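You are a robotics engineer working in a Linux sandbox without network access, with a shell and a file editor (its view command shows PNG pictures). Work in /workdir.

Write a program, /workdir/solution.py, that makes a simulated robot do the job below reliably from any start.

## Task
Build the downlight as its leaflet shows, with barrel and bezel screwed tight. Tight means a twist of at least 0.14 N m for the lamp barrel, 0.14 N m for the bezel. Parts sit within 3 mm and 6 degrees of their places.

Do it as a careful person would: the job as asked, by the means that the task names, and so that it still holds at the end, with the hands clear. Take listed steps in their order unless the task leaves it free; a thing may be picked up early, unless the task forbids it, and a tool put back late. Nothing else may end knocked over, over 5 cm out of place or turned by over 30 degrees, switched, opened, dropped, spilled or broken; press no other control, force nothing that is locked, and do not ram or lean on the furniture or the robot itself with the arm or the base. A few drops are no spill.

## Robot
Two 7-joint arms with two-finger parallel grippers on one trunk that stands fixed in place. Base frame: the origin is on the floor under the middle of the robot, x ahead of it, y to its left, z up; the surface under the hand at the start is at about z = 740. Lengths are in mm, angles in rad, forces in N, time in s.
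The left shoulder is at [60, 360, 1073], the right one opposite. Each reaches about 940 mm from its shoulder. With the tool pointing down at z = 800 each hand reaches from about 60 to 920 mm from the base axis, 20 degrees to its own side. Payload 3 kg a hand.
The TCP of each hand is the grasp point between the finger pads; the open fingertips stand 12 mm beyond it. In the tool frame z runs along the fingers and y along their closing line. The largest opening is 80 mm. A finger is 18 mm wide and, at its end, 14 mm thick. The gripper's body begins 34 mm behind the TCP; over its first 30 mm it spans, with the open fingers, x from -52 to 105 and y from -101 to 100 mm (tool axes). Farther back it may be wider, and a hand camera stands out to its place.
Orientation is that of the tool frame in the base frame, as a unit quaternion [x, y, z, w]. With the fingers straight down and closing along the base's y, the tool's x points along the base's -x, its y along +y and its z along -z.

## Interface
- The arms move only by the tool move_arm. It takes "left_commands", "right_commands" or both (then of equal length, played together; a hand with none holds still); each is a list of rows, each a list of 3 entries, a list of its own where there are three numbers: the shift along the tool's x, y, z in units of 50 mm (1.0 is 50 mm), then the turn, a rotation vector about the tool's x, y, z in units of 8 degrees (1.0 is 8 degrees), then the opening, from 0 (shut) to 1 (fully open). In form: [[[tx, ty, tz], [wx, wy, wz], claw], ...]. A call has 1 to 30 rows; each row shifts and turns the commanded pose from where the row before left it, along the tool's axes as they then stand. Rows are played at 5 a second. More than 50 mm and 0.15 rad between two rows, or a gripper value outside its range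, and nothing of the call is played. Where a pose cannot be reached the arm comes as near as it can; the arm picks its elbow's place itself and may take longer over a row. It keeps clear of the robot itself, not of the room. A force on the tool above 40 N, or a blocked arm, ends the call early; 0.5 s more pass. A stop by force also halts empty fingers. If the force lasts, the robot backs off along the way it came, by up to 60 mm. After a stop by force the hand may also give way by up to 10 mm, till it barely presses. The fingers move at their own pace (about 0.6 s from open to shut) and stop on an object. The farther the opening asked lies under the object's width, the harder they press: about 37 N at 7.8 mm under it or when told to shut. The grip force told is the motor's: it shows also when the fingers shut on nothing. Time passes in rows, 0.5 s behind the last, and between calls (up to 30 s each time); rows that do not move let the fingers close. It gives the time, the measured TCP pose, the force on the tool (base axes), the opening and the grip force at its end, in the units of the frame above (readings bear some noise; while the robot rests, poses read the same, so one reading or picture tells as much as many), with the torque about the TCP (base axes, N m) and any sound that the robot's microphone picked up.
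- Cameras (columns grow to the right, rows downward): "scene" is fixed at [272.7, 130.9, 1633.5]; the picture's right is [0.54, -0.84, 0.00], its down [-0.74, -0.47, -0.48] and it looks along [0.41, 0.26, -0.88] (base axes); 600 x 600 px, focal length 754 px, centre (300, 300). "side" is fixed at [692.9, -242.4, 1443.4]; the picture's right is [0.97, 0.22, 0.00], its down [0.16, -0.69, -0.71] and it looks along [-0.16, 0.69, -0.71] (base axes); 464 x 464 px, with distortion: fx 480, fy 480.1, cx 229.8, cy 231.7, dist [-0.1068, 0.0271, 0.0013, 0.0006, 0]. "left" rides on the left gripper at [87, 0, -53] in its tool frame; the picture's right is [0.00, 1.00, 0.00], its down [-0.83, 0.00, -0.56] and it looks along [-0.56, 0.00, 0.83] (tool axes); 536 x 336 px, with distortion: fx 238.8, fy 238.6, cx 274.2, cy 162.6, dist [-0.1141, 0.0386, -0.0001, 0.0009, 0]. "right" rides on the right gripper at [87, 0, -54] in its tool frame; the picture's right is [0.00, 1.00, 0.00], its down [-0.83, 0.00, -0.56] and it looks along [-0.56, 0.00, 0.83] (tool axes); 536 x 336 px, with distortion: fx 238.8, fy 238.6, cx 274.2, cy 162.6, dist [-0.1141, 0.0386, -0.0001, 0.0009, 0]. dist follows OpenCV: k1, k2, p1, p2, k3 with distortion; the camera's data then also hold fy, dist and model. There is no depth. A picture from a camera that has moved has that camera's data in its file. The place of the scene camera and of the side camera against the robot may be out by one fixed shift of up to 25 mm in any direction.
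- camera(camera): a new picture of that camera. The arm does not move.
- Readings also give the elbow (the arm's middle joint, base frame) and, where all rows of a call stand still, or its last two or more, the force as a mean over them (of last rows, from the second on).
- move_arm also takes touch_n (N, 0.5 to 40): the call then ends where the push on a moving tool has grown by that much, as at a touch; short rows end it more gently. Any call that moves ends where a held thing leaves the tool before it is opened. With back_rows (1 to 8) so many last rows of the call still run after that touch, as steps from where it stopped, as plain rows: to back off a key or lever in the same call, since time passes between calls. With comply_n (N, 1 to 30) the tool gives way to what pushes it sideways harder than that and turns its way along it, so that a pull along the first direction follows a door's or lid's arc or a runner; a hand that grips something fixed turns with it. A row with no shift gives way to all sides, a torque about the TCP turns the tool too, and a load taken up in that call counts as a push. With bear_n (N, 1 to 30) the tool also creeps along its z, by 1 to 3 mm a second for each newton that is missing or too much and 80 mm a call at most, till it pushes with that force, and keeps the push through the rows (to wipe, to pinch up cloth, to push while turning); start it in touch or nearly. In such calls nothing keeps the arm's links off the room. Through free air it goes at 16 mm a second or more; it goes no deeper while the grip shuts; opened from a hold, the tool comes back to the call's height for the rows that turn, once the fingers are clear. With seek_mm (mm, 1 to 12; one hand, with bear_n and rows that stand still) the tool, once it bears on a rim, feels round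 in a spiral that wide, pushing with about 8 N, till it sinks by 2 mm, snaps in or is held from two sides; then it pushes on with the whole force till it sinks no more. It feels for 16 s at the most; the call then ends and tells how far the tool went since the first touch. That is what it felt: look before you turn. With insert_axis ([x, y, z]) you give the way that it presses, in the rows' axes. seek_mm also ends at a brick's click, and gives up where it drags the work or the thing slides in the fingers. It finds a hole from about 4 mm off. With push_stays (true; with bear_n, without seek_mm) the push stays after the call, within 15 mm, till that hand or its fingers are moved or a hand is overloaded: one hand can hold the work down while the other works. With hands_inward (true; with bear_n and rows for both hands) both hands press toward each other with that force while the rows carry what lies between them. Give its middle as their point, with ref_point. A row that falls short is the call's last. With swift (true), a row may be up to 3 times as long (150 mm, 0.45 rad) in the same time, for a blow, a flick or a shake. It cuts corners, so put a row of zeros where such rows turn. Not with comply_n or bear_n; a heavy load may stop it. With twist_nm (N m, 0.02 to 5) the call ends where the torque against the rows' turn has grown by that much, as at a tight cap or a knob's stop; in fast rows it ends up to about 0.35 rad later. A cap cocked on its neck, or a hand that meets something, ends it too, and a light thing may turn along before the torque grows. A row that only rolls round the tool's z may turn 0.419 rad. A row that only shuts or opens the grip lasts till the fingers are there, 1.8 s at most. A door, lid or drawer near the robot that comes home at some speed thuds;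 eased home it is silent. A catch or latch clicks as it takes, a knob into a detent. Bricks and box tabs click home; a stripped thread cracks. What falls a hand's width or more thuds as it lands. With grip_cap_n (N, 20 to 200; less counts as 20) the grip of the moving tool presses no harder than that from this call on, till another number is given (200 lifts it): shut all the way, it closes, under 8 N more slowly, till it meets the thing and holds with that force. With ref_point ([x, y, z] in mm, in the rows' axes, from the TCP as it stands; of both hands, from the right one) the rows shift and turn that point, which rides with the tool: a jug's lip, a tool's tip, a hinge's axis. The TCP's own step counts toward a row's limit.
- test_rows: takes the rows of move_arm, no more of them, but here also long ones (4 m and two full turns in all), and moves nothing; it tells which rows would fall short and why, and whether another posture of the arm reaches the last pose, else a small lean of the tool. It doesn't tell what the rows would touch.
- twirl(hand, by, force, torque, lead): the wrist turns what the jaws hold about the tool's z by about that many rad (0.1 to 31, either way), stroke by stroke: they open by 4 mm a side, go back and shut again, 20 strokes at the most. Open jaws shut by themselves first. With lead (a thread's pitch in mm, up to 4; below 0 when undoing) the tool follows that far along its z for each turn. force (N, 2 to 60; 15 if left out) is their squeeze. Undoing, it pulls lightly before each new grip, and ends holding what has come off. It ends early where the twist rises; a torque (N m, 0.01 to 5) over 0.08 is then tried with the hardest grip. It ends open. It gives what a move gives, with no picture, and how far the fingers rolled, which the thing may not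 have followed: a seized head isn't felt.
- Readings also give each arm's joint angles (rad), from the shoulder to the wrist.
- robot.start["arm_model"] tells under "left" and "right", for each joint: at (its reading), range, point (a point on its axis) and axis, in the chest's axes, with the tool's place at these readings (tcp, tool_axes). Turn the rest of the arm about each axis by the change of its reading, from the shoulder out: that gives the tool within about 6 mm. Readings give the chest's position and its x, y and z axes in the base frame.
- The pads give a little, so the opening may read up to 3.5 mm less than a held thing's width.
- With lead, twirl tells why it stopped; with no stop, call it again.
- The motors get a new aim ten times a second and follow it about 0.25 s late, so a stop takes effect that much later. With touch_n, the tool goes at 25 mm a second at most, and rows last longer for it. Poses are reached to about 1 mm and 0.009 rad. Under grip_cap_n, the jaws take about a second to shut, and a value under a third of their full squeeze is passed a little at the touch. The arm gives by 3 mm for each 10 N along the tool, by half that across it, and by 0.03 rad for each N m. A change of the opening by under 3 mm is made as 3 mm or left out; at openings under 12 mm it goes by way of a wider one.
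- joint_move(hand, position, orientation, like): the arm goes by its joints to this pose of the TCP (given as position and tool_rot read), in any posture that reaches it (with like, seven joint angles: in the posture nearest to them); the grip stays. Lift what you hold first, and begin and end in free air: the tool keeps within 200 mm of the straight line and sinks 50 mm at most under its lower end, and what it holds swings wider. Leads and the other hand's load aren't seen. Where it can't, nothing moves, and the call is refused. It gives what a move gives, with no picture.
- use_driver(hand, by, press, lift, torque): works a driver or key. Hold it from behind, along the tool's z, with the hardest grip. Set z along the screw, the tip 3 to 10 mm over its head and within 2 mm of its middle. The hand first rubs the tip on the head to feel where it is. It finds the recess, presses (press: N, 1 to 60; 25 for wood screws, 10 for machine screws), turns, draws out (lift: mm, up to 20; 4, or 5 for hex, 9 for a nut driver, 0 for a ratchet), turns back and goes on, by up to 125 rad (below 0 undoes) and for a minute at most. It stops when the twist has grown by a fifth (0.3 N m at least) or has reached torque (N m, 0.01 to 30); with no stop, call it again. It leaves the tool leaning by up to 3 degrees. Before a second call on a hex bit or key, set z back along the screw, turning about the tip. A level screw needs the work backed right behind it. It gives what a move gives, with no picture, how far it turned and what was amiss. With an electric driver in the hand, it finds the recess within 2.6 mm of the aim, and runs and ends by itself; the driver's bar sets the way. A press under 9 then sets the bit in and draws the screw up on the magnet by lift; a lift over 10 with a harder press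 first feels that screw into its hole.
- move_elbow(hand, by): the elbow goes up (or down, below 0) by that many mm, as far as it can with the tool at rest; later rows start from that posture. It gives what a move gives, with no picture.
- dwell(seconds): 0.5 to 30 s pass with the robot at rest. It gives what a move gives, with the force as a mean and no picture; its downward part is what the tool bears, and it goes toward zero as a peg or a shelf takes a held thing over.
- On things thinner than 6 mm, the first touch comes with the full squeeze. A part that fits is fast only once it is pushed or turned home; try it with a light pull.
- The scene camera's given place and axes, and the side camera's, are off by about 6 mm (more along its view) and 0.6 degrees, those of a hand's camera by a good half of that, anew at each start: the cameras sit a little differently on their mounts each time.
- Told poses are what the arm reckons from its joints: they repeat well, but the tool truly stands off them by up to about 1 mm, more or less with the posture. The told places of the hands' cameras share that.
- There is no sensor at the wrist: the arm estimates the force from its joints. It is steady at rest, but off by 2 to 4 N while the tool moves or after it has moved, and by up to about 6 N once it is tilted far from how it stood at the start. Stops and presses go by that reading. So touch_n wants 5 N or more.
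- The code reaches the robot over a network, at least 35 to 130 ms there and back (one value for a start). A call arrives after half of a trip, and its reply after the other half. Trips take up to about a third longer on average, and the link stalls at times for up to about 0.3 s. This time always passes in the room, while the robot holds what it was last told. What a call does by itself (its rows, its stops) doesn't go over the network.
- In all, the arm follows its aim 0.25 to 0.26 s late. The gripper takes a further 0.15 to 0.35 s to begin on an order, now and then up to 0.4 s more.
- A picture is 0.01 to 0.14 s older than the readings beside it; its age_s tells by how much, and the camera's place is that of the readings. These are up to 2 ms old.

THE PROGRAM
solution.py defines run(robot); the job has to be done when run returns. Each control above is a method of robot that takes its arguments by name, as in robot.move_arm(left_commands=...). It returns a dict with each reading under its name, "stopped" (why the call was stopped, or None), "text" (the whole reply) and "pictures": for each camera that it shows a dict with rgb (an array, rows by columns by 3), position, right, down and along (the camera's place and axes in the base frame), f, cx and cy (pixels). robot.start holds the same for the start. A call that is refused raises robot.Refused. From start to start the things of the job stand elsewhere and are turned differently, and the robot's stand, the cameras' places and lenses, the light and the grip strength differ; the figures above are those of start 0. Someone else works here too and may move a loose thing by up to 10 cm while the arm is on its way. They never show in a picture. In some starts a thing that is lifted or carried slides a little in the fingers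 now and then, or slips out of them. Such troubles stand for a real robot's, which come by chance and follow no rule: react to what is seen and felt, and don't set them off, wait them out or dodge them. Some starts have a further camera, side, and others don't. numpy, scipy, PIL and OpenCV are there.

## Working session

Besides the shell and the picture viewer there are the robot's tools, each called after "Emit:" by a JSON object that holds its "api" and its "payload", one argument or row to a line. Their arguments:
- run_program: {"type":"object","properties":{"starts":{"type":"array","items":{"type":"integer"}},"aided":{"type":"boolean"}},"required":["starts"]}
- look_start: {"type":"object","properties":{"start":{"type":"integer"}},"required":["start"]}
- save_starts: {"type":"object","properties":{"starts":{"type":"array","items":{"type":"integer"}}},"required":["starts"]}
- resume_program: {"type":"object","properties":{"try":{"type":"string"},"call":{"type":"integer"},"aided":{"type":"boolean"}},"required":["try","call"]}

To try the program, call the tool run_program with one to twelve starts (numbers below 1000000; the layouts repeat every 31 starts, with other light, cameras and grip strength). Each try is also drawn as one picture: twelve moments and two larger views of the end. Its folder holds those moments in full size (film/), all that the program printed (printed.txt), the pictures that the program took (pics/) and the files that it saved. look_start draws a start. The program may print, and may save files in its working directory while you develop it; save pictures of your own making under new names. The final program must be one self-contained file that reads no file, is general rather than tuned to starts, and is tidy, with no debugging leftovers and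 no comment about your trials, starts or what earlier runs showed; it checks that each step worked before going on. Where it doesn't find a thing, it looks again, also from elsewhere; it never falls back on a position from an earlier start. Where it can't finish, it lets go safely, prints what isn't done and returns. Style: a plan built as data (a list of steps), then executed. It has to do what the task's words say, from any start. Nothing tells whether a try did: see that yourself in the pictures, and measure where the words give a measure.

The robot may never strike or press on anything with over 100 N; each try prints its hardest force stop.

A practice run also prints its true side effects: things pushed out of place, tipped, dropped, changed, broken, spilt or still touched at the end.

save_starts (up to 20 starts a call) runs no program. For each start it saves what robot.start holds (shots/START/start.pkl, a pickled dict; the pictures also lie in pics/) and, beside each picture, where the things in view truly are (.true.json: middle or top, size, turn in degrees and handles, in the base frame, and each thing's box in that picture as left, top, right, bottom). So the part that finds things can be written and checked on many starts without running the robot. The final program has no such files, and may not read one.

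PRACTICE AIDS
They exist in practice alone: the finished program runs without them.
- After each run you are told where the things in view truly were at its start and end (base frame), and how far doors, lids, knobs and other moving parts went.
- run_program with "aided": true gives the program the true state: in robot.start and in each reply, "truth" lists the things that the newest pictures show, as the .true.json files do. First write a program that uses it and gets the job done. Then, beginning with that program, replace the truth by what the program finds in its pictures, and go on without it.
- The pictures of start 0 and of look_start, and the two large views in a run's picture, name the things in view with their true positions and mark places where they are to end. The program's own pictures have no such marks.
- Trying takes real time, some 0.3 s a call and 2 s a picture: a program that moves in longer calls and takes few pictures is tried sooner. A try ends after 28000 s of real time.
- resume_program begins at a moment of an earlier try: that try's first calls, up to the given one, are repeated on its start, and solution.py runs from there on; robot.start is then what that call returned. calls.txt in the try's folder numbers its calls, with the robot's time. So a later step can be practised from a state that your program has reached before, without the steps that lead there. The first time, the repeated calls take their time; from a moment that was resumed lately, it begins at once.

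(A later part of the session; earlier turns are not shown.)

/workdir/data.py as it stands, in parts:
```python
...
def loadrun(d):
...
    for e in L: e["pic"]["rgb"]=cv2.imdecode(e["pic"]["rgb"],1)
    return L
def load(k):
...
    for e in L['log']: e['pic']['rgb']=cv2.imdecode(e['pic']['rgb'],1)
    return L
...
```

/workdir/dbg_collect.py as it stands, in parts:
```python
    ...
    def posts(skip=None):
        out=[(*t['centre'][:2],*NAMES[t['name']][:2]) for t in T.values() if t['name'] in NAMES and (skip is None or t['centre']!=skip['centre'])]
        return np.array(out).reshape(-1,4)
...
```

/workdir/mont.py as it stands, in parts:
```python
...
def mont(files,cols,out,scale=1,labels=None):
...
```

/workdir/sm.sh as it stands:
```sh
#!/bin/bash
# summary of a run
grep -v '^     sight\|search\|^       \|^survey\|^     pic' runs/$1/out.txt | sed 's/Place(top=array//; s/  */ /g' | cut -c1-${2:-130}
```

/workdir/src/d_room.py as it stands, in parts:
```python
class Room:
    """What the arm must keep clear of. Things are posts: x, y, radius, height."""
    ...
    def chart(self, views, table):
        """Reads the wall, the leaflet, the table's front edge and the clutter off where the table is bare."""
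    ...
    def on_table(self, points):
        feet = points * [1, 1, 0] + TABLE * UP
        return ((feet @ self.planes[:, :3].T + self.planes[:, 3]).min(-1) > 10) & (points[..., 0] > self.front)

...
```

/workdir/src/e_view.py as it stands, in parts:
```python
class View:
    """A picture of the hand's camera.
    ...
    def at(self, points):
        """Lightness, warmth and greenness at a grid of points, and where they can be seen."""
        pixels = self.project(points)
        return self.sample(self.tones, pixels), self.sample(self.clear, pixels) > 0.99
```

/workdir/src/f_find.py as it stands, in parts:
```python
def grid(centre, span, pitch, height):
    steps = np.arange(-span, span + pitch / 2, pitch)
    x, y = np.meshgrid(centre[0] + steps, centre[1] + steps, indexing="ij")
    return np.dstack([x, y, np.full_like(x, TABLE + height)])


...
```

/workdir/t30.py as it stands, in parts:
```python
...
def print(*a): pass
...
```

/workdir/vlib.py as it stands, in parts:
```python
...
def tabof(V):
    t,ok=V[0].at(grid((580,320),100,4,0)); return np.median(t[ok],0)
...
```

```bash
cd /workdir && ./sm.sh 025_start2 150 | grep -v 'near-far' | tail -n 120; ls runs/025_start2
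```

```text
 grip [ 0.49 -0.09 23.2 ] 47.4
 lamp [636.34 307.29 787.5 ] [0.32 0.36 0. ]
put barrel 0 [ 0. 0. -0.5] [ -0.49 0. -23.2 ] ([636.34, 307.29, 787.5 ]), yaw=31.274260546133696)
 feel 0.0 0.0 3.2 of 3.5
 lamp [635.3 306.24 810.47] [-1.04 -1.06 -0.03]
 paddle 0 [ 0.43 0.46 -1.62]
 paddle 180 [ 0.18 -0.32 -1.33]
== screw the barrel tight
screw [60. 0. -0.5]
 moved [-0.24 0.66 0. ]
 turned 2 -0.1
stroke 70.1 -0.05
 moved [0.51 0.33 0. ]
 turned 2 0.7
stroke 69.4 -0.1
 moved [-0.01 -0.17 0. ]
 turned 2 1.7
stroke 68.9 -0.03
 moved [-0.14 0.3 0. ]
 turned 2 0.0
stroke 68.6 -0.08
 moved [ 0.15 -0.91 0. ]
 turned 2 0.9
stroke 68.1 -0.12
 moved [-0.63 -0.18 0. ]
 turned 2 0.7
stroke 67.6 -0.08
 moved [-0.67 -0.33 0. ]
 turned 2 1.3
stroke 67.1 -0.09
 moved [-0.73 -0.08 0. ]
 turned 2 0.5
stroke 66.6 -0.08
 moved [-1.54 -0.54 0. ]
 turned 2 2.7
stroke 66.4 -0.1
 moved [-0.61 -0.49 0. ]
 turned 2 1.3
stroke 65.8 -0.04
 moved [-0.86 -0.8 0. ]
 turned 2 5.3
stroke 66.1 -0.06
 moved [0.8 0.33 0. ]
 turned 2 40.7
 moved [0.77 0.67 0. ]
 turned 2 39.2
tighten 25 0.23 -0.072 39 65.8
== put the reflector in
take reflector [ 0. 0. -0.5]
 grip [-0.6 0.13 25.9 ] 38.9
 lamp [632.08 304.14 805.8 ] [-0.02 -0.88 0. ]
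put reflector 0 [ 0. 0. -0.5] [ 0.6 -0. -25.9] ([632.08, 304.14, 805.8 ]), yaw=-63.72834107058718)
 feel 0.0 0.0 13.2 of 13
 lamp [631.82 304.35 810.47] [-0.26 0.21 0.47]
 paddle 0 [ 0. -0.07 -0.62]
 paddle 180 [-0.07 -0.02 -0.73]
== lay the lens on
take lens [15. 0. -0.5]
 grip [ 0.22 0.05 16.2 ] 38.5
 lamp [631.96 304.13 810. ] [ 0.14 -0.22 0. ]
put lens 0 [15. 0. -0.5] [ -0.22 0. -16.2 ] ([631.96, 304.13, 810. ]), yaw=-63.72834107058718)
 feel 0.0 0.0 2.7 of 2.7
 lamp [633.03 304.09 819.19] [ 1.07 -0.03 0.19]
 paddle 0 [-0.65 -0.92 -0.67]
 paddle 180 [ 0.62 0.86 -0.74]
== set the bezel on
take bezel [-15. 0. -0.5]
 grip [ 0.6 -0.13 22.9 ] 58.5
 lamp [633.12 303.83 819. ] [ 0.09 -0.26 0. ]
put bezel 0 [-15. 0. -0.5] [ -0.62 -0. -22.9 ] ([633.12, 303.83, 819. ]), yaw=-63.72834107058718)
 feel 0.0 0.0 0.2 of 0
 lamp [633.06 304.61 824.63] [-0.05 0.78 -1.17]
 paddle 0 [ 0.28 0.06 -1.37]
 paddle 180 [ 0.01 -0.3 -1.32]
== screw the bezel tight
screw [60. 0. -0.5]
 moved [-0.35 -0.77 0. ]
 turned 2 -0.3
stroke 85.0 -0.01
 moved [ 0.69 -1.62 0. ]
 turned 2 3.9
stroke 84.6 -0.04
 moved [ 1.28 -2.41 0. ]
 turned 1 3.2
stroke 84.0 -0.04
 moved [ 0.64 -1.5 0. ]
 turned 1 3.2
stroke 83.8 0.0
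 moved [ 0.8 -3.01 0. ]
 turned 1 5.6
stroke 83.3 -0.03
 moved [ 0.5 -2.83 0. ]
 turned 1 6.8
stroke 82.9 0.0
 moved [-0.18 -3.23 0. ]
 turned 1 6.0
stroke 82.3 -0.12
 moved [ 0.35 -1.27 0. ]
 turned 1 2.9
stroke 81.8 0.03
 moved [-0.34 -1.26 0. ]
 turned 1 1.6
stroke 81.4 0.02
 moved [ 0.68 -0.71 0. ]
 turned 1 1.9
stroke 81.3 0.07
 moved [ 0.02 -0.12 0. ]
 turned 1 0.3
stroke 81.2 -0.02
 moved [-0.69 -1.89 0. ]
 turned 0 0
stroke 81.2 0.06
 moved [ 0.75 -1.73 0. ]
 turned 2 71.2
 moved [ 0.5 -2.19 0. ]
 turned 2 38.9
tighten 25 0.176 -0.017 39 80.90000000000002
 moved [ 2. -0.2 0. ]
 turned 1 46.9
tighten 28 0.254 -0.035 47 80.90000000000002
calls.txt
film
film.png
log.pkl
out.txt
pics
printed.txt
solution.py
```

```bash
cd /workdir && ./sm.sh 025_start1 150 | tail -n 40; echo ------; cat runs/025_start3/out.txt | cut -c1-200 | tail -n 30
```

```text
 moved [-0.64 -1.2 -0. ]
 turned 1 45.9
 moved [-0.33 -0.05 0. ]
 turned 2 38.7
tighten 25 0.274 0.02 39 65.59999999999995
== put the reflector in
take reflector [-15. 0. -0.5]
 near-far [ 0.26 -0.03 0. ]
 grip [-0.24 -0.14 26.7 ] 37.7
 lamp [560.06 191.89 805.6 ] [-0.11 -0.22 0. ]
put reflector 0 [-15. 0. -0.5] [ 0.19 0. -26.7 ] ([560.06, 191.89, 805.6 ]), yaw=25.623102839817122)
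 feel 0.0 0.0 14.3 of 13
 lamp [560.81 191.85 809.72] [ 0.75 -0.04 -0.28]
 paddle 0 [-0.14 0.58 -0.49]
 paddle 180 [ 0.19 -1.07 -0.42]
== lay the lens on
take lens [-30. 0. -0.5]
 near-far [-0.1 -0.02 0. ]
 grip [ 0. -0.42 16.1 ] 38.1
 lamp [560.36 191.92 810. ] [-0.45 0.07 0. ]
put lens 0 [-30. 0. -0.5] [ -0.21 0. -16.1 ] ([560.36, 191.92, 810. ]), yaw=25.623102839817122)
 feel 0.0 0.0 3.0 of 2.7
 lamp [561.04 190.89 818.57] [ 0.68 -1.03 -0.43]
 paddle 0 [ 0.24 1.15 -1.66]
 paddle 180 [ 0.37 -1.62 -1.54]
== set the bezel on
take bezel [ 0. 0. -0.5]
take bezel [-45. 0. -0.5]
 near-far [ 0.2 -0.3 0. ]
 STOP move_arm stopped in row 2 (left hand): the force on the tool changed by as much as was asked; the commanded pose now lies on the row's line, as 
 grip [ 1.23 1.72 51. ] 77.2
take bezel [-45. 0. -0.5]
 near-far [0.3 0.05 0. ]
 STOP move_arm stopped in row 2 (left hand): the force on the tool changed by as much as was asked; the commanded pose now lies on the row's line, as 
 grip [ 1.02 -0.47 52.9 ] 77.2
take bezel [-45. 0. -0.5]
 near-far [0.24 0.13 0. ]
 STOP move_arm stopped in row 2 (left hand): the force on the tool changed by as much as was asked; the commanded pose now lies on the row's line, as 
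 grip [ 1.31 0.16 52.5 ] 77.2
Stopped: the bezel cannot be picked up. Not done: set the bezel on, screw the bezel tight.
------
     pic 8 call 27 ('sink', 501.0, 361.0, 763.0, 11.0, 0)
     pic 9 call 29 ('sink', 501.0, 361.0, 763.0, 11.0, 0)
     pic 10 call 32 ('sink', 501.0, 361.0, 763.0, 11.0, 0)
     pic 11 call 34 ('sink', 501.0, 361.0, 763.0, 11.0, 0)
     sight heat sink 0.84 (0.99, array([500.71, 361.56, 780.  ]))
     sight heat sink 0.61 (0.63, array([501.01, 362.15, 780.  ]))
     sight heat sink 0.94 (0.99, array([499.65, 361.37, 780.  ]))
     sight heat sink 0.85 (0.95, array([498.97, 361.2 , 780.  ]))
     sight heat sink 0.96 (0.99, array([499.78, 360.31, 780.  ]))
     sight heat sink 0.83 (0.93, array([499.86, 359.83, 780.  ]))
mount [ 1.97 -0.17  1.15 -0.52 -0.11 -0.15] [-0.85  0.63  0.04] 6 Place(top=array([500.25, 360.94, 778.72]), yaw=11.507527162009609)
== give the heat sink room
site [-16.86] [502.8 332.  780. ] 90 19.419055900443826
take heat sink [-90.    0.   -0.5]
     pic 12 call 40 ('sink', 501.0, 361.0, 763.0, 11.0, 0)
     sight heat sink 0.91 (0.96, array([500.35, 360.83, 778.72]))
     pic 13 call 42 ('sink', 501.0, 361.0, 763.0, 11.0, 0)
     sight heat sink 0.66 (0.59, array([500.33, 362.2 , 780.  ]))
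   near-far [-1.38 -0.03  0.  ]
   grip [-0.03 -0.   45.6 ] 38.8
     pic 14 call 46 ('sink', 501.0, 361.0, 763.0, 11.0, 0)
      STOP move_arm stopped in row 4 (left hand): the held thing left the tool; the commanded pose is now the measured one time_s: 66.1 left_position: [499.7, 361.5, 868.7] left_tool_rot: [0.708, 0.70
     pic 15 call 51 ('sink', 518.0, 343.0, 763.0, -26.0, 0)
      STOP move_arm stopped in row 1 (left hand): the force on the tool changed by as much as was asked; the commanded pose now lies on the row's line, as far along as the tool got time_s: 72.9 left_p
       -1.0 [ 1.  -0.7  6.3] [-2.6 -1.3 14.7]
     pic 16 call 59 ('sink', 521.0, 365.0, 763.0, -42.0, 0)
     pic 17 call 61 ('sink', 521.0, 365.0, 763.0, -42.0, 0)
     sight heat sink -0.0 None
     sight heat sink -0.0 None
Stopped: the lamp. Not done: give the heat sink room, put the first clip in, put the second clip in, set the LED module on its pins, set the barrel on, screw the barrel tight, put the reflector in, la
```

```bash
cd /workdir && cat runs/025_start3/printed.txt | cut -c1-400; tail -n 18 runs/025_start3/calls.txt | cut -c1-250; grep -n "left the tool" -r runs/*/out.txt | cut -c1-150; grep -n "take bezel" -A14 runs/025_start1/out.txt | cut -c1-220 | head -70
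```

```text
Stopped: the lamp. Not done: give the heat sink room, put the first clip in, put the second clip in, set the LED module on its pins, set the barrel on, screw the barrel tight, put the reflector in, lay the lens on, set the bezel on, screw the bezel tight.
44 62.1 s move_arm
45 63.8 s move_arm
46 63.8 s camera
47 65.0 s move_arm
48 66.1 s move_arm
49 67.9 s joint_move
50 69.6 s joint_move
51 69.7 s camera
52 71.2 s move_arm
53 72.9 s move_arm
54 73.7 s move_arm
55 74.5 s move_arm
56 75.8 s move_arm
57 77.0 s move_arm
58 78.0 s joint_move
59 78.1 s camera
60 79.1 s joint_move
61 79.2 s camera
runs/025_start3/out.txt:75:      STOP move_arm stopped in row 4 (left hand): the held thing left the tool; the commanded pose is now the measured one 
413:take bezel [ 0.   0.  -0.5]
414-     pic 71 call 444 ('sink', 560.0, 192.0, 763.0, -154.0, 0) ('module', 560.0, 192.0, 784.0, 26.0, 0) ('clip', 518.0, 172.0, 762.0, -154.0, 4) ('clip', 602.0, 212.0, 762.0, 26.0, 4) ('reflector', 561.0, 192.0, 800.0
415-     sight bezel 0.94 (0.91, array([781.26, 256.16, 761.  ]))
416-     pic 72 call 446 ('sink', 560.0, 192.0, 763.0, -154.0, 0) ('module', 560.0, 192.0, 784.0, 26.0, 0) ('clip', 518.0, 172.0, 762.0, -154.0, 4) ('clip', 602.0, 212.0, 762.0, 26.0, 4) ('reflector', 561.0, 192.0, 800.0
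417-     sight bezel -0.0 None
418-     pic 73 call 450 ('sink', 560.0, 192.0, 763.0, -154.0, 0) ('module', 560.0, 192.0, 784.0, 26.0, 0) ('clip', 518.0, 172.0, 762.0, -154.0, 4) ('clip', 602.0, 212.0, 762.0, 26.0, 4) ('reflector', 561.0, 192.0, 800.0
419-     pic 74 call 454 ('sink', 560.0, 192.0, 763.0, -154.0, 0) ('module', 560.0, 192.0, 784.0, 26.0, 0) ('clip', 518.0, 172.0, 762.0, -154.0, 4) ('clip', 602.0, 212.0, 762.0, 26.0, 4) ('reflector', 561.0, 192.0, 800.0
420-   search bezel 0.7 [811.62 157.   761.  ]
421-     sight lamp with lens 0.89 (0.84, array([560.75, 190.54, 819.  ]))
422-     sight lamp with lens -0.0 None
423-     sight bezel 0.93 (0.87, array([809.58, 160.41, 761.  ]))
424-     sight bezel -0.0 None
425-survey {'bezel': (array([809.58, 160.41, 761.  ]), 0.0)} Place(top=array([560.75, 190.54, 819.  ]), yaw=25.623102839817122)
426:take bezel [-45.    0.   -0.5]
427-     pic 75 call 458 ('sink', 560.0, 192.0, 763.0, -154.0, 0) ('module', 560.0, 192.0, 784.0, 26.0, 0) ('clip', 518.0, 172.0, 762.0, -154.0, 4) ('clip', 602.0, 212.0, 762.0, 26.0, 4) ('reflector', 561.0, 192.0, 800.0
428-     sight bezel 0.92 (0.9, array([808.95, 161.03, 761.  ]))
429-     pic 76 call 460 ('sink', 560.0, 192.0, 763.0, -154.0, 0) ('module', 560.0, 192.0, 784.0, 26.0, 0) ('clip', 518.0, 172.0, 762.0, -154.0, 4) ('clip', 602.0, 212.0, 762.0, 26.0, 4) ('reflector', 561.0, 192.0, 800.0
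430-     sight bezel 0.91 (0.96, array([808.87, 160.68, 761.  ]))
431-   near-far [ 0.2 -0.3  0. ]
432-      STOP move_arm stopped in row 2 (left hand): the force on the tool changed by as much as was asked; the commanded pose now lies on the row's line, as far along as the tool got time_s: 525.3 left_position: [810.1
433-   grip [ 1.23  1.72 51.  ] 77.2
434-     pic 77 call 467 ('sink', 560.0, 192.0, 763.0, -154.0, 0) ('module', 560.0, 192.0, 784.0, 26.0, 0) ('clip', 518.0, 172.0, 762.0, -154.0, 4) ('clip', 602.0, 212.0, 762.0, 26.0, 4) ('reflector', 561.0, 192.0, 800.0
435-     pic 78 call 471 ('sink', 560.0, 192.0, 763.0, -154.0, 0) ('module', 560.0, 192.0, 784.0, 26.0, 0) ('clip', 518.0, 172.0, 762.0, -154.0, 4) ('clip', 602.0, 212.0, 762.0, 26.0, 4) ('reflector', 561.0, 192.0, 800.0
436-   search bezel 0.7 [808.62 158.5  761.  ]
437-     sight lamp with lens 0.89 (0.89, array([560.95, 190.44, 819.  ]))
438-     sight lamp with lens -0.0 None
439-     sight bezel 0.92 (0.87, array([809.32, 160.51, 761.  ]))
440-     sight bezel -0.0 None
--
442:take bezel [-45.    0.   -0.5]
443-     pic 79 call 475 ('sink', 560.0, 192.0, 763.0, -154.0, 0) ('module', 560.0, 192.0, 784.0, 26.0, 0) ('clip', 518.0, 172.0, 762.0, -154.0, 4) ('clip', 602.0, 212.0, 762.0, 26.0, 4) ('reflector', 561.0, 192.0, 800.0
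444-     sight bezel 0.93 (0.89, array([808.83, 160.95, 761.  ]))
445-     pic 80 call 477 ('sink', 560.0, 192.0, 763.0, -154.0, 0) ('module', 560.0, 192.0, 784.0, 26.0, 0) ('clip', 518.0, 172.0, 762.0, -154.0, 4) ('clip', 602.0, 212.0, 762.0, 26.0, 4) ('reflector', 561.0, 192.0, 800.0
446-     sight bezel 0.9 (0.95, array([809.08, 160.77, 761.  ]))
447-   near-far [0.3  0.05 0.  ]
448-      STOP move_arm stopped in row 2 (left hand): the force on the tool changed by as much as was asked; the commanded pose now lies on the row's line, as far along as the tool got time_s: 547.3 left_position: [810.1
449-   grip [ 1.02 -0.47 52.9 ] 77.2
450-     pic 81 call 484 ('sink', 560.0, 192.0, 763.0, -154.0, 0) ('module', 560.0, 192.0, 784.0, 26.0, 0) ('clip', 518.0, 172.0, 762.0, -154.0, 4) ('clip', 602.0, 212.0, 762.0, 26.0, 4) ('reflector', 561.0, 192.0, 800.0
451-     pic 82 call 488 ('sink', 560.0, 192.0, 763.0, -154.0, 0) ('module', 560.0, 192.0, 784.0, 26.0, 0) ('clip', 518.0, 172.0, 762.0, -154.0, 4) ('clip', 602.0, 212.0, 762.0, 26.0, 4) ('reflector', 561.0, 192.0, 800.0
452-   search bezel 0.71 [805.62 160.   761.  ]
453-     sight lamp with lens 0.89 (0.94, array([560.86, 190.72, 819.  ]))
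454-     sight lamp with lens -0.0 None
455-     sight bezel 0.91 (0.87, array([809.  , 161.14, 761.  ]))
456-     sight bezel -0.0 None
--
458:take bezel [-45.    0.   -0.5]
459-     pic 83 call 492 ('sink', 560.0, 192.0, 763.0, -154.0, 0) ('module', 560.0, 192.0, 784.0, 26.0, 0) ('clip', 518.0, 172.0, 762.0, -154.0, 4) ('clip', 602.0, 212.0, 762.0, 26.0, 4) ('reflector', 561.0, 192.0, 800.0
460-     sight bezel 0.93 (0.86, array([808.73, 160.93, 761.  ]))
461-     pic 84 call 494 ('sink', 560.0, 192.0, 763.0, -154.0, 0) ('module', 560.0, 192.0, 784.0, 26.0, 0) ('clip', 518.0, 172.0, 762.0, -154.0, 4) ('clip', 602.0, 212.0, 762.0, 26.0, 4) ('reflector', 561.0, 192.0, 800.0
462-     sight bezel 0.91 (0.95, array([808.99, 160.84, 761.  ]))
463-   near-far [0.24 0.13 0.  ]
464-      STOP move_arm stopped in row 2 (left hand): the force on the tool changed by as much as was asked; the commanded pose now lies on the row's line, as far along as the tool got time_s: 569.1 left_position: [810.3
465-   grip [ 1.31  0.16 52.5 ] 77.2
466-     pic 85 call 501 ('sink', 560.0, 192.0, 763.0, -154.0, 0) ('module', 560.0, 192.0, 784.0, 26.0, 0) ('clip', 518.0, 172.0, 762.0, -154.0, 4) ('clip', 602.0, 212.0, 762.0, 26.0, 4) ('reflector', 561.0, 192.0, 800.0
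467-     pic 86 call 505 ('sink', 560.0, 192.0, 763.0, -154.0, 0) ('module', 560.0, 192.0, 784.0, 26.0, 0) ('clip', 518.0, 172.0, 762.0, -154.0, 4) ('clip', 602.0, 212.0, 762.0, 26.0, 4) ('reflector', 561.0, 192.0, 800.0
468-   search bezel 0.7 [805.62 157.   761.  ]
469-     sight lamp with lens 0.89 (0.87, array([560.98, 190.68, 819.  ]))
470-     sight lamp with lens -0.0 None
471-     sight bezel 0.92 (0.85, array([809.56, 160.44, 761.  ]))
472-     sight bezel -0.0 None
```

View /workdir/runs/025_start1/film.png

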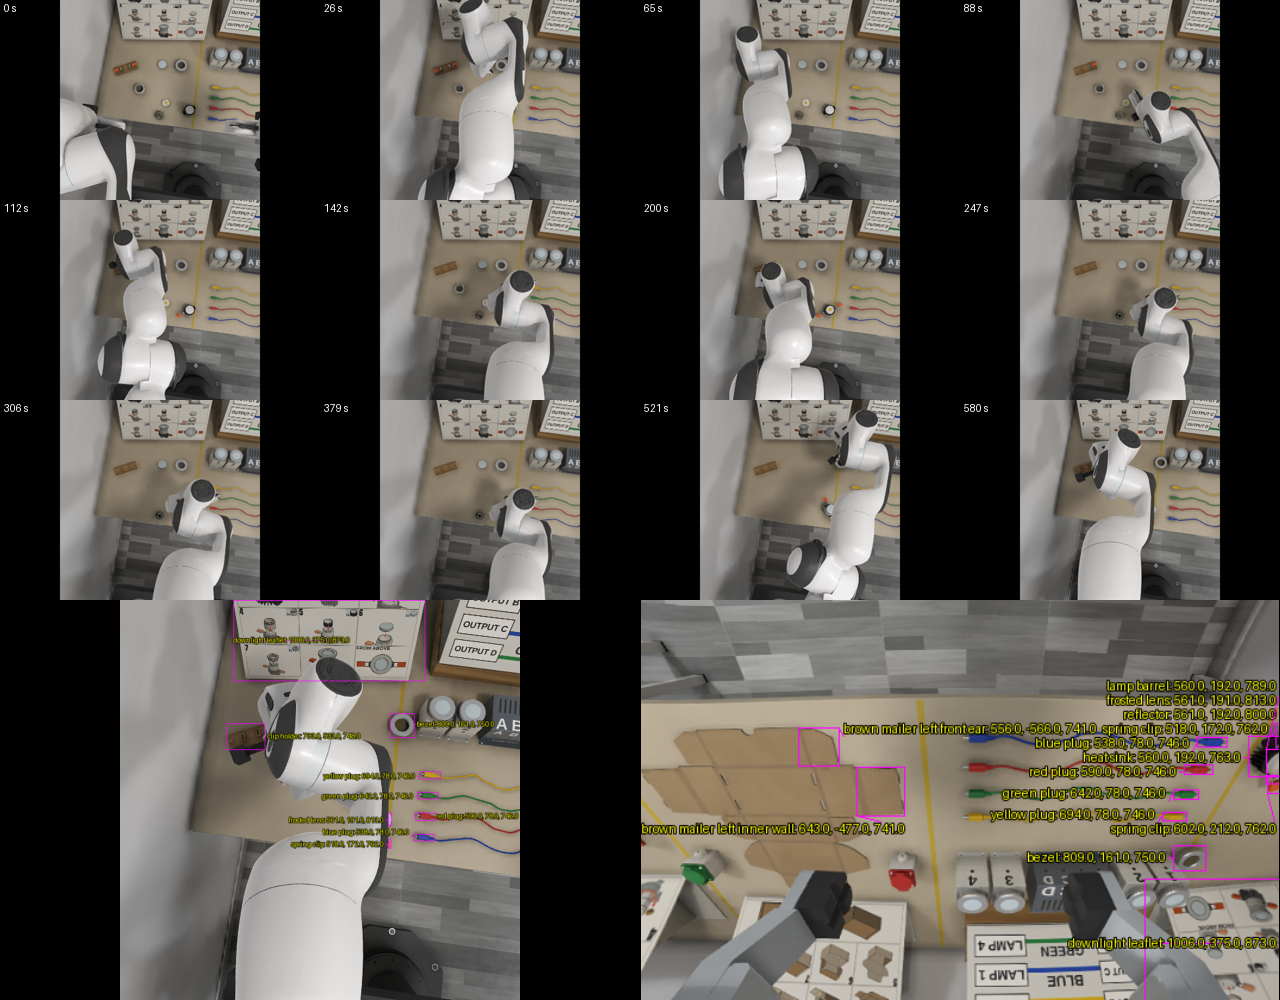

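```bash
cd /workdir && cat data.py vlib.py mont.py; python3 - <<'E'
import pickle,cv2,numpy as np
L=pickle.load(open('runs/025_start1/log.pkl','rb'))
ims=[cv2.imdecode(L[i]['pic']['rgb'],1) for i in (0,1,2,3,4,5,75,76)]
rows=[np.hstack(ims[i:i+2]) for i in range(0,8,2)]
cv2.imwrite('pics/m.png',np.vstack(rows)[...,::-1])
for t in L[75]['truth']: print(t['name'],t['centre'],t.get('size'),t['yaw'])
E
```

```text
import pickle,glob,cv2,numpy as np
def loadrun(d):
    L=pickle.load(open(f"/workdir/runs/{d}/log.pkl","rb"))
    for e in L: e["pic"]["rgb"]=cv2.imdecode(e["pic"]["rgb"],1)
    return L
def load(k):
    f=sorted(glob.glob(f'/workdir/runs/02[12]_start{k}/log.pkl'))[-1]; L=pickle.load(open(f,'rb'))
    for e in L['log']: e['pic']['rgb']=cv2.imdecode(e['pic']['rgb'],1)
    return L
def bgr(e): return e['pic']['rgb'][:,:,::-1].copy()
import glob as _g
for _f in sorted(_g.glob('/workdir/src/[a-z]_*.py')): exec(compile(open(_f).read(),_f,'exec'))
from data import *; from mont import mont
import time,sys
np.set_printoptions(precision=2,suppress=True,linewidth=200)
def views(L,mount,pred=lambda l:True): return [View(e['pic'],e['opening'],mount) for e in L['log'] if pred(e['label'])]
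def survey(l): return l[0]=='s' and len(l)==2
def truths(L):
    T={}
    for e in L['log']:
        if survey(e['label']):
            for t in e['truth']: T[(t['name'],tuple(t['centre']))]=t
    return list(T.values())
TN={SINK:'heat sink',LED:'led module',BARREL:'lamp barrel',REFLECTOR:'reflector',LENS:'frosted lens',BEZEL:'bezel'}
def tabof(V):
    t,ok=V[0].at(grid((580,320),100,4,0)); return np.median(t[ok],0)
def tpos(T,p): return np.r_[[t for t in T if t['name']==TN[p]][0]['centre'][:2],740+p.top]
def peak(v,p,c,tab,span=12,colour=True):
    G=grid(c,span+52,1.5,c[2]-740);s=likeness(v,p,G,tab,colour);s[np.linalg.norm(G-c,axis=-1)>span]=np.nan
    if np.isnan(s).all(): return None,0
    i=np.unravel_index(np.nanargmax(s),s.shape);return G[i],s[i]
import sys,cv2,numpy as np
def mont(files,cols,out,scale=1,labels=None):
    ims=[cv2.imread(f) if isinstance(f,str) else f for f in files]
    ims=[i if i is not None else np.zeros((10,10,3),np.uint8) for i in ims]
    if scale!=1: ims=[cv2.resize(i,None,fx=scale,fy=scale,interpolation=cv2.INTER_CUBIC if scale>1 else cv2.INTER_AREA) for i in ims]
    h=max(i.shape[0] for i in ims);w=max(i.shape[1] for i in ims)
    rows=(len(ims)+cols-1)//cols
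    M=np.zeros((rows*h,cols*w,3),np.uint8)
    for k,i in enumerate(ims):
        y,x=k//cols*h,k%cols*w
        M[y:y+i.shape[0],x:x+i.shape[1]]=i
        if labels: cv2.putText(M,str(labels[k]),(x+3,y+14),0,0.5,(0,255,255),1)
    cv2.imwrite(out,M)
import pickle
def P(f):
    r=pickle.load(open(f,'rb')); return list(r['pictures'].values())[0]
def B(f): return P(f)['rgb'][:,:,::-1].copy()
heat sink [560.0, 192.0, 763.0] [64.0, 50.0, 46.0] -154.0
led module [560.0, 192.0, 784.0] [34.0, 34.0, 8.0] 26.0
spring clip [518.0, 172.0, 762.0] [39.0, 15.0, 18.0] -154.0
spring clip [602.0, 212.0, 762.0] [39.0, 15.0, 18.0] 26.0
reflector [561.0, 192.0, 800.0] [40.0, 40.0, 20.0] 88.0
frosted lens [561.0, 191.0, 813.0] [40.0, 40.0, 12.0] -75.0
lamp barrel [560.0, 192.0, 789.0] [48.0, 48.0, 34.0] 129.0
bezel [809.0, 161.0, 750.0] [60.0, 60.0, 21.0] -163.0
yellow plug [694.0, 78.0, 746.0] [13.0, 13.0, 50.0] 90.0
green plug [642.0, 78.0, 746.0] [13.0, 13.0, 50.0] 90.0
red plug [590.0, 78.0, 746.0] [13.0, 13.0, 50.0] 90.0
downlight leaflet [1006.0, 375.0, 873.0] [420.0, 193.0, 265.0] -83.0
blue plug [538.0, 78.0, 746.0] [13.0, 13.0, 50.0] 90.0
wiring chart [1057.0, -115.0, 933.0] [420.0, 193.0, 265.0] -90.0
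clip holder [733.0, 533.0, 748.0] [116.0, 44.0, 16.0] -64.0Traceback (most recent call last):
  File "<stdin>", line 6, in <module>
KeyError: 'yaw'
```

View /workdir/pics/m.png

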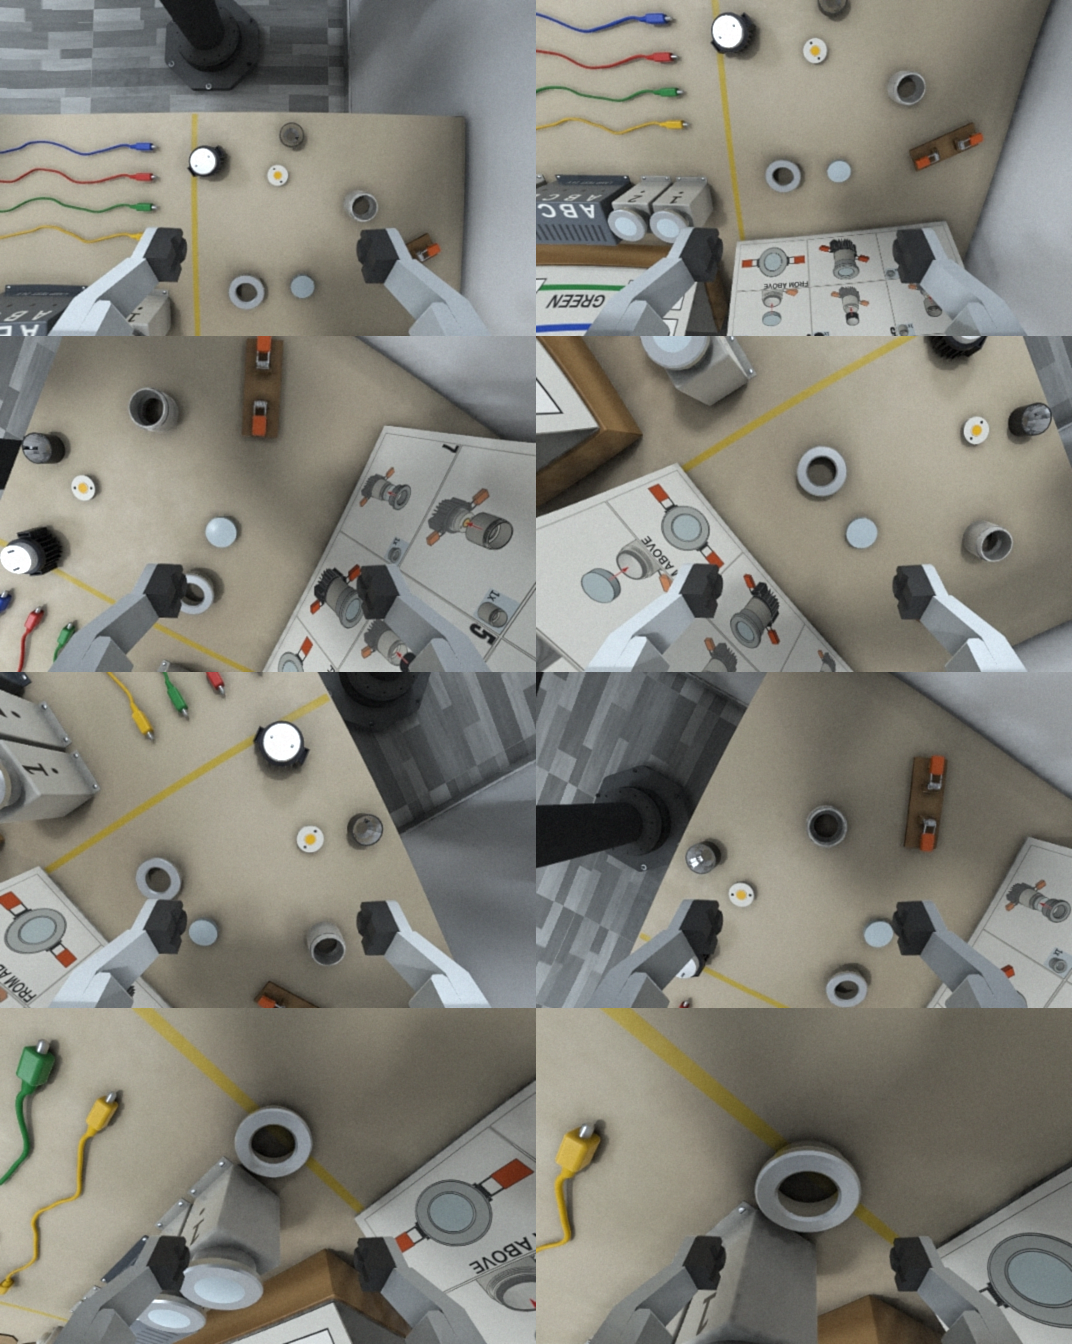

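```bash
cd /workdir && ls shots/0 shots/0/pics; python3 - <<'E'
from mont import *
import glob
fs=[sorted(glob.glob(f'shots/{k}/pics/*scene.png'))[0] for k in range(0,31)]
mont(fs[:30],6,'pics/m.png',0.42,labels=list(range(30)))
E
```

```text
shots/0:
pics
start.pkl

shots/0/pics:
000_left.json
000_left.png
000_left.true.json
000_right.json
000_right.png
000_right.true.json
000_scene.json
000_scene.png
000_scene.true.json
000_side.json
000_side.png
000_side.true.json
```

View /workdir/pics/m.png

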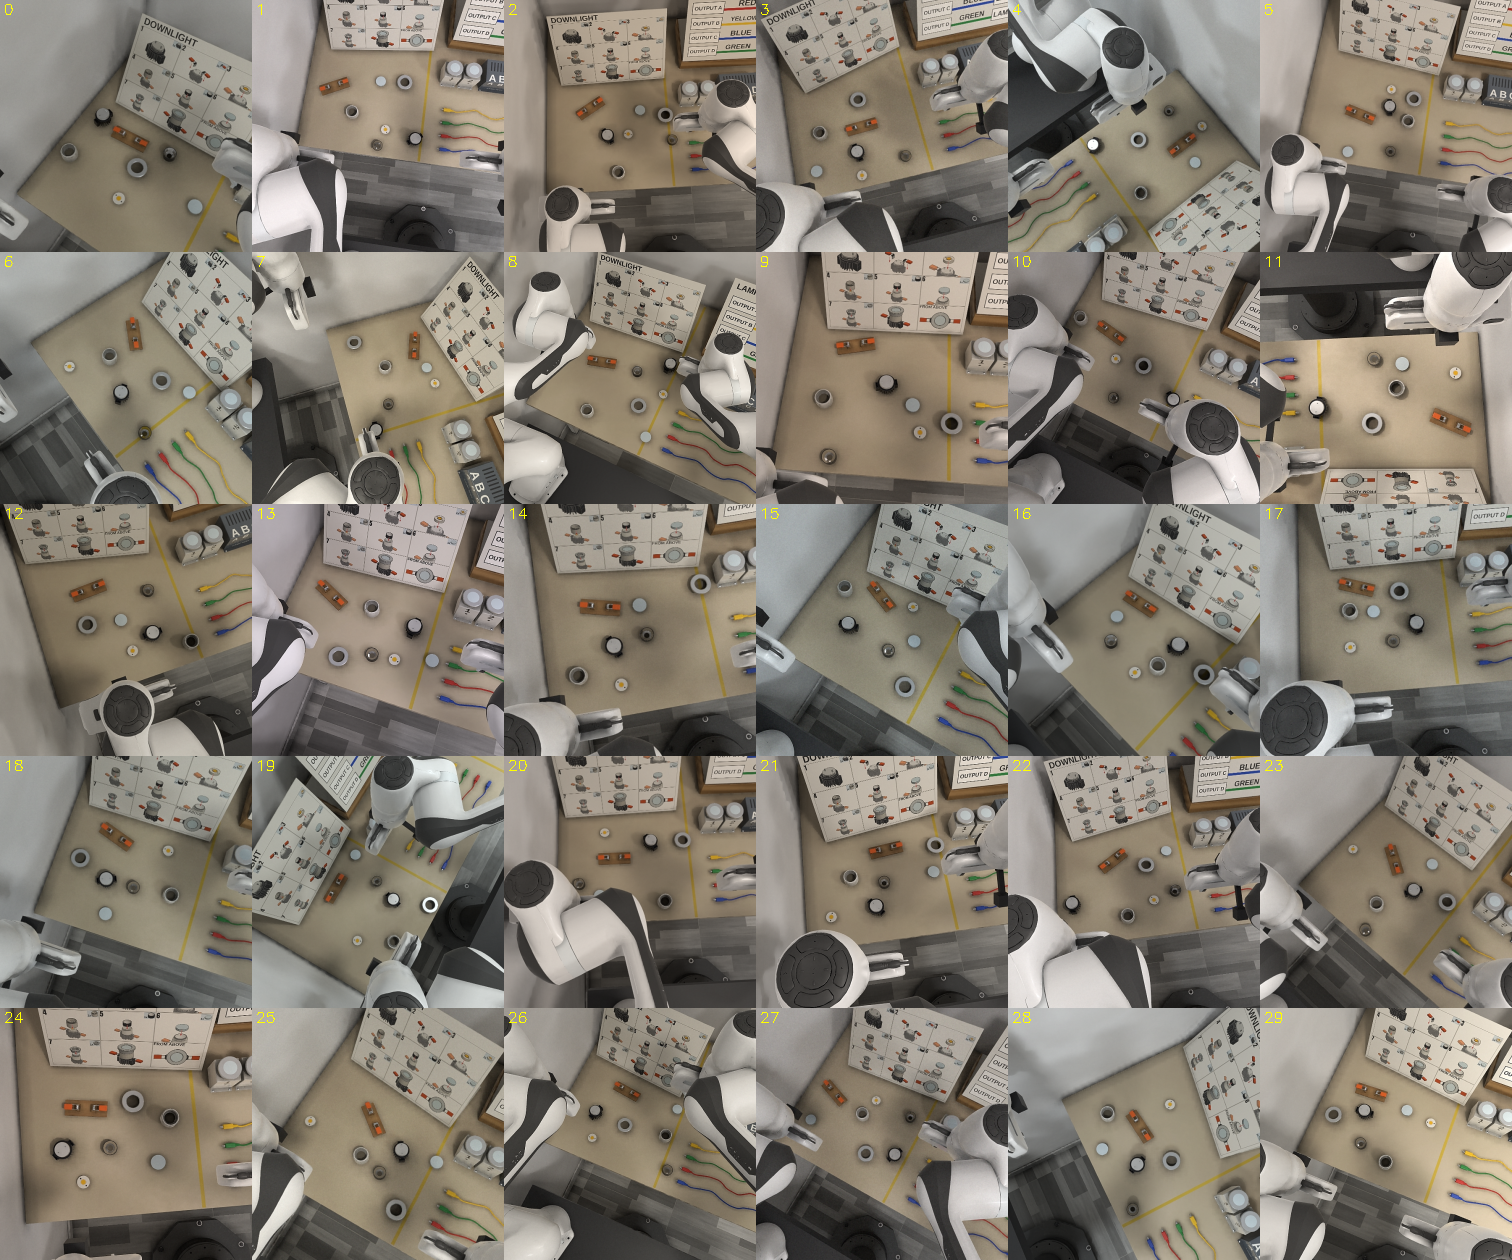

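```bash
cd /workdir && python3 - <<'E'
from data import *
L=loadrun('025_start3')
print([ (e['call'],e['opening']) for e in L[12:]])
E
grep -n "give the heat" -A3 runs/025_start[12]/out.txt | cut -c1-150; head -30 runs/025_start0/out.txt | cut -c1-250 | grep -v sight
cat > t31.py <<'E'
from vlib import *
out=[]
for run in sys.argv[1:]:
    L=loadrun(run); V=[View(e['pic'],e['opening'],np.zeros(6)) for e in L[:6]]
    tab=tabof(V); room=Room(550); room.chart(V,tab)
    ims=[]
    for h in (0,50,100):
        points=grid((600,300),520,4,h); bare,shown=np.zeros((2,*points.shape[:2]),int)
        for v in V:
            tones,seen=v.at(points)
            light,warm,green=cv2.GaussianBlur(tones-tab,(0,0),0.8).astype(np.float32).transpose(2,0,1)
            bare+=seen&(np.hypot(warm,1.5*green)<0.06)&(light>-1); shown+=seen
        im=np.dstack([(bare>0)*200,(bare>0)*200,(shown>0)*100+(shown>1)*100]).astype(np.uint8)
        if h==0:
            for p in room.posts['clutter']: im[int((p[0]-80)/4),int((p[1]+220)/4)]=(0,255,0)
        im[~room.on_table(points)]//=2
        ims.append(im[::-1,::-1])
    out+=ims
mont(out,3,'pics/m.png',1.5)
E
python3 t31.py 025_start0 025_start1 025_start3
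```

```text
[(40, 57.0), (42, 57.0), (46, 38.8), (51, 0.0), (59, 51.2), (61, 51.2)]
runs/025_start1/out.txt:65:== give the heat sink room
runs/025_start1/out.txt-66-== put the first clip in
runs/025_start1/out.txt-67-take first clip [116.   10.   -0.5]
runs/025_start1/out.txt-68-     pic 12 call 42 ('sink', 562.0, 192.0, 763.0, -54.0, 0)
--
runs/025_start2/out.txt:65:== give the heat sink room
runs/025_start2/out.txt-66-== put the first clip in
runs/025_start2/out.txt-67-take first clip [-58.   10.   -0.5]
runs/025_start2/out.txt-68-     pic 12 call 44 ('sink', 634.0, 307.0, 763.0, -150.0, 0)
== look the table over
   travel gap 7.4 0.0 [ 602.   300.  1047.     0.   -34.    -0.5]
     pic 0 call 8 ('sink', 665.0, 472.0, 763.0, 162.0, 0)
     pic 1 call 10 ('sink', 665.0, 472.0, 763.0, 162.0, 0)
     pic 2 call 13 ('sink', 665.0, 472.0, 763.0, 162.0, 0)
     pic 3 call 17 ('sink', 665.0, 472.0, 763.0, 162.0, 0)
     pic 4 call 20 ('sink', 665.0, 472.0, 763.0, 162.0, 0)
     pic 5 call 24 ('sink', 665.0, 472.0, 763.0, 162.0, 0)
   search LED module 0.87 [471.5 288.  747.5]
   search lens 0.87 [563.   94.5 752. ]
   search heat sink 0.8 [659.  469.5 780. ]
   search bezel 0.85 [573.5 289.5 761. ]
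   search barrel 0.71 [507.5 487.5 774. ]
   search reflector 0.73 [663.5 231.  760. ]
```

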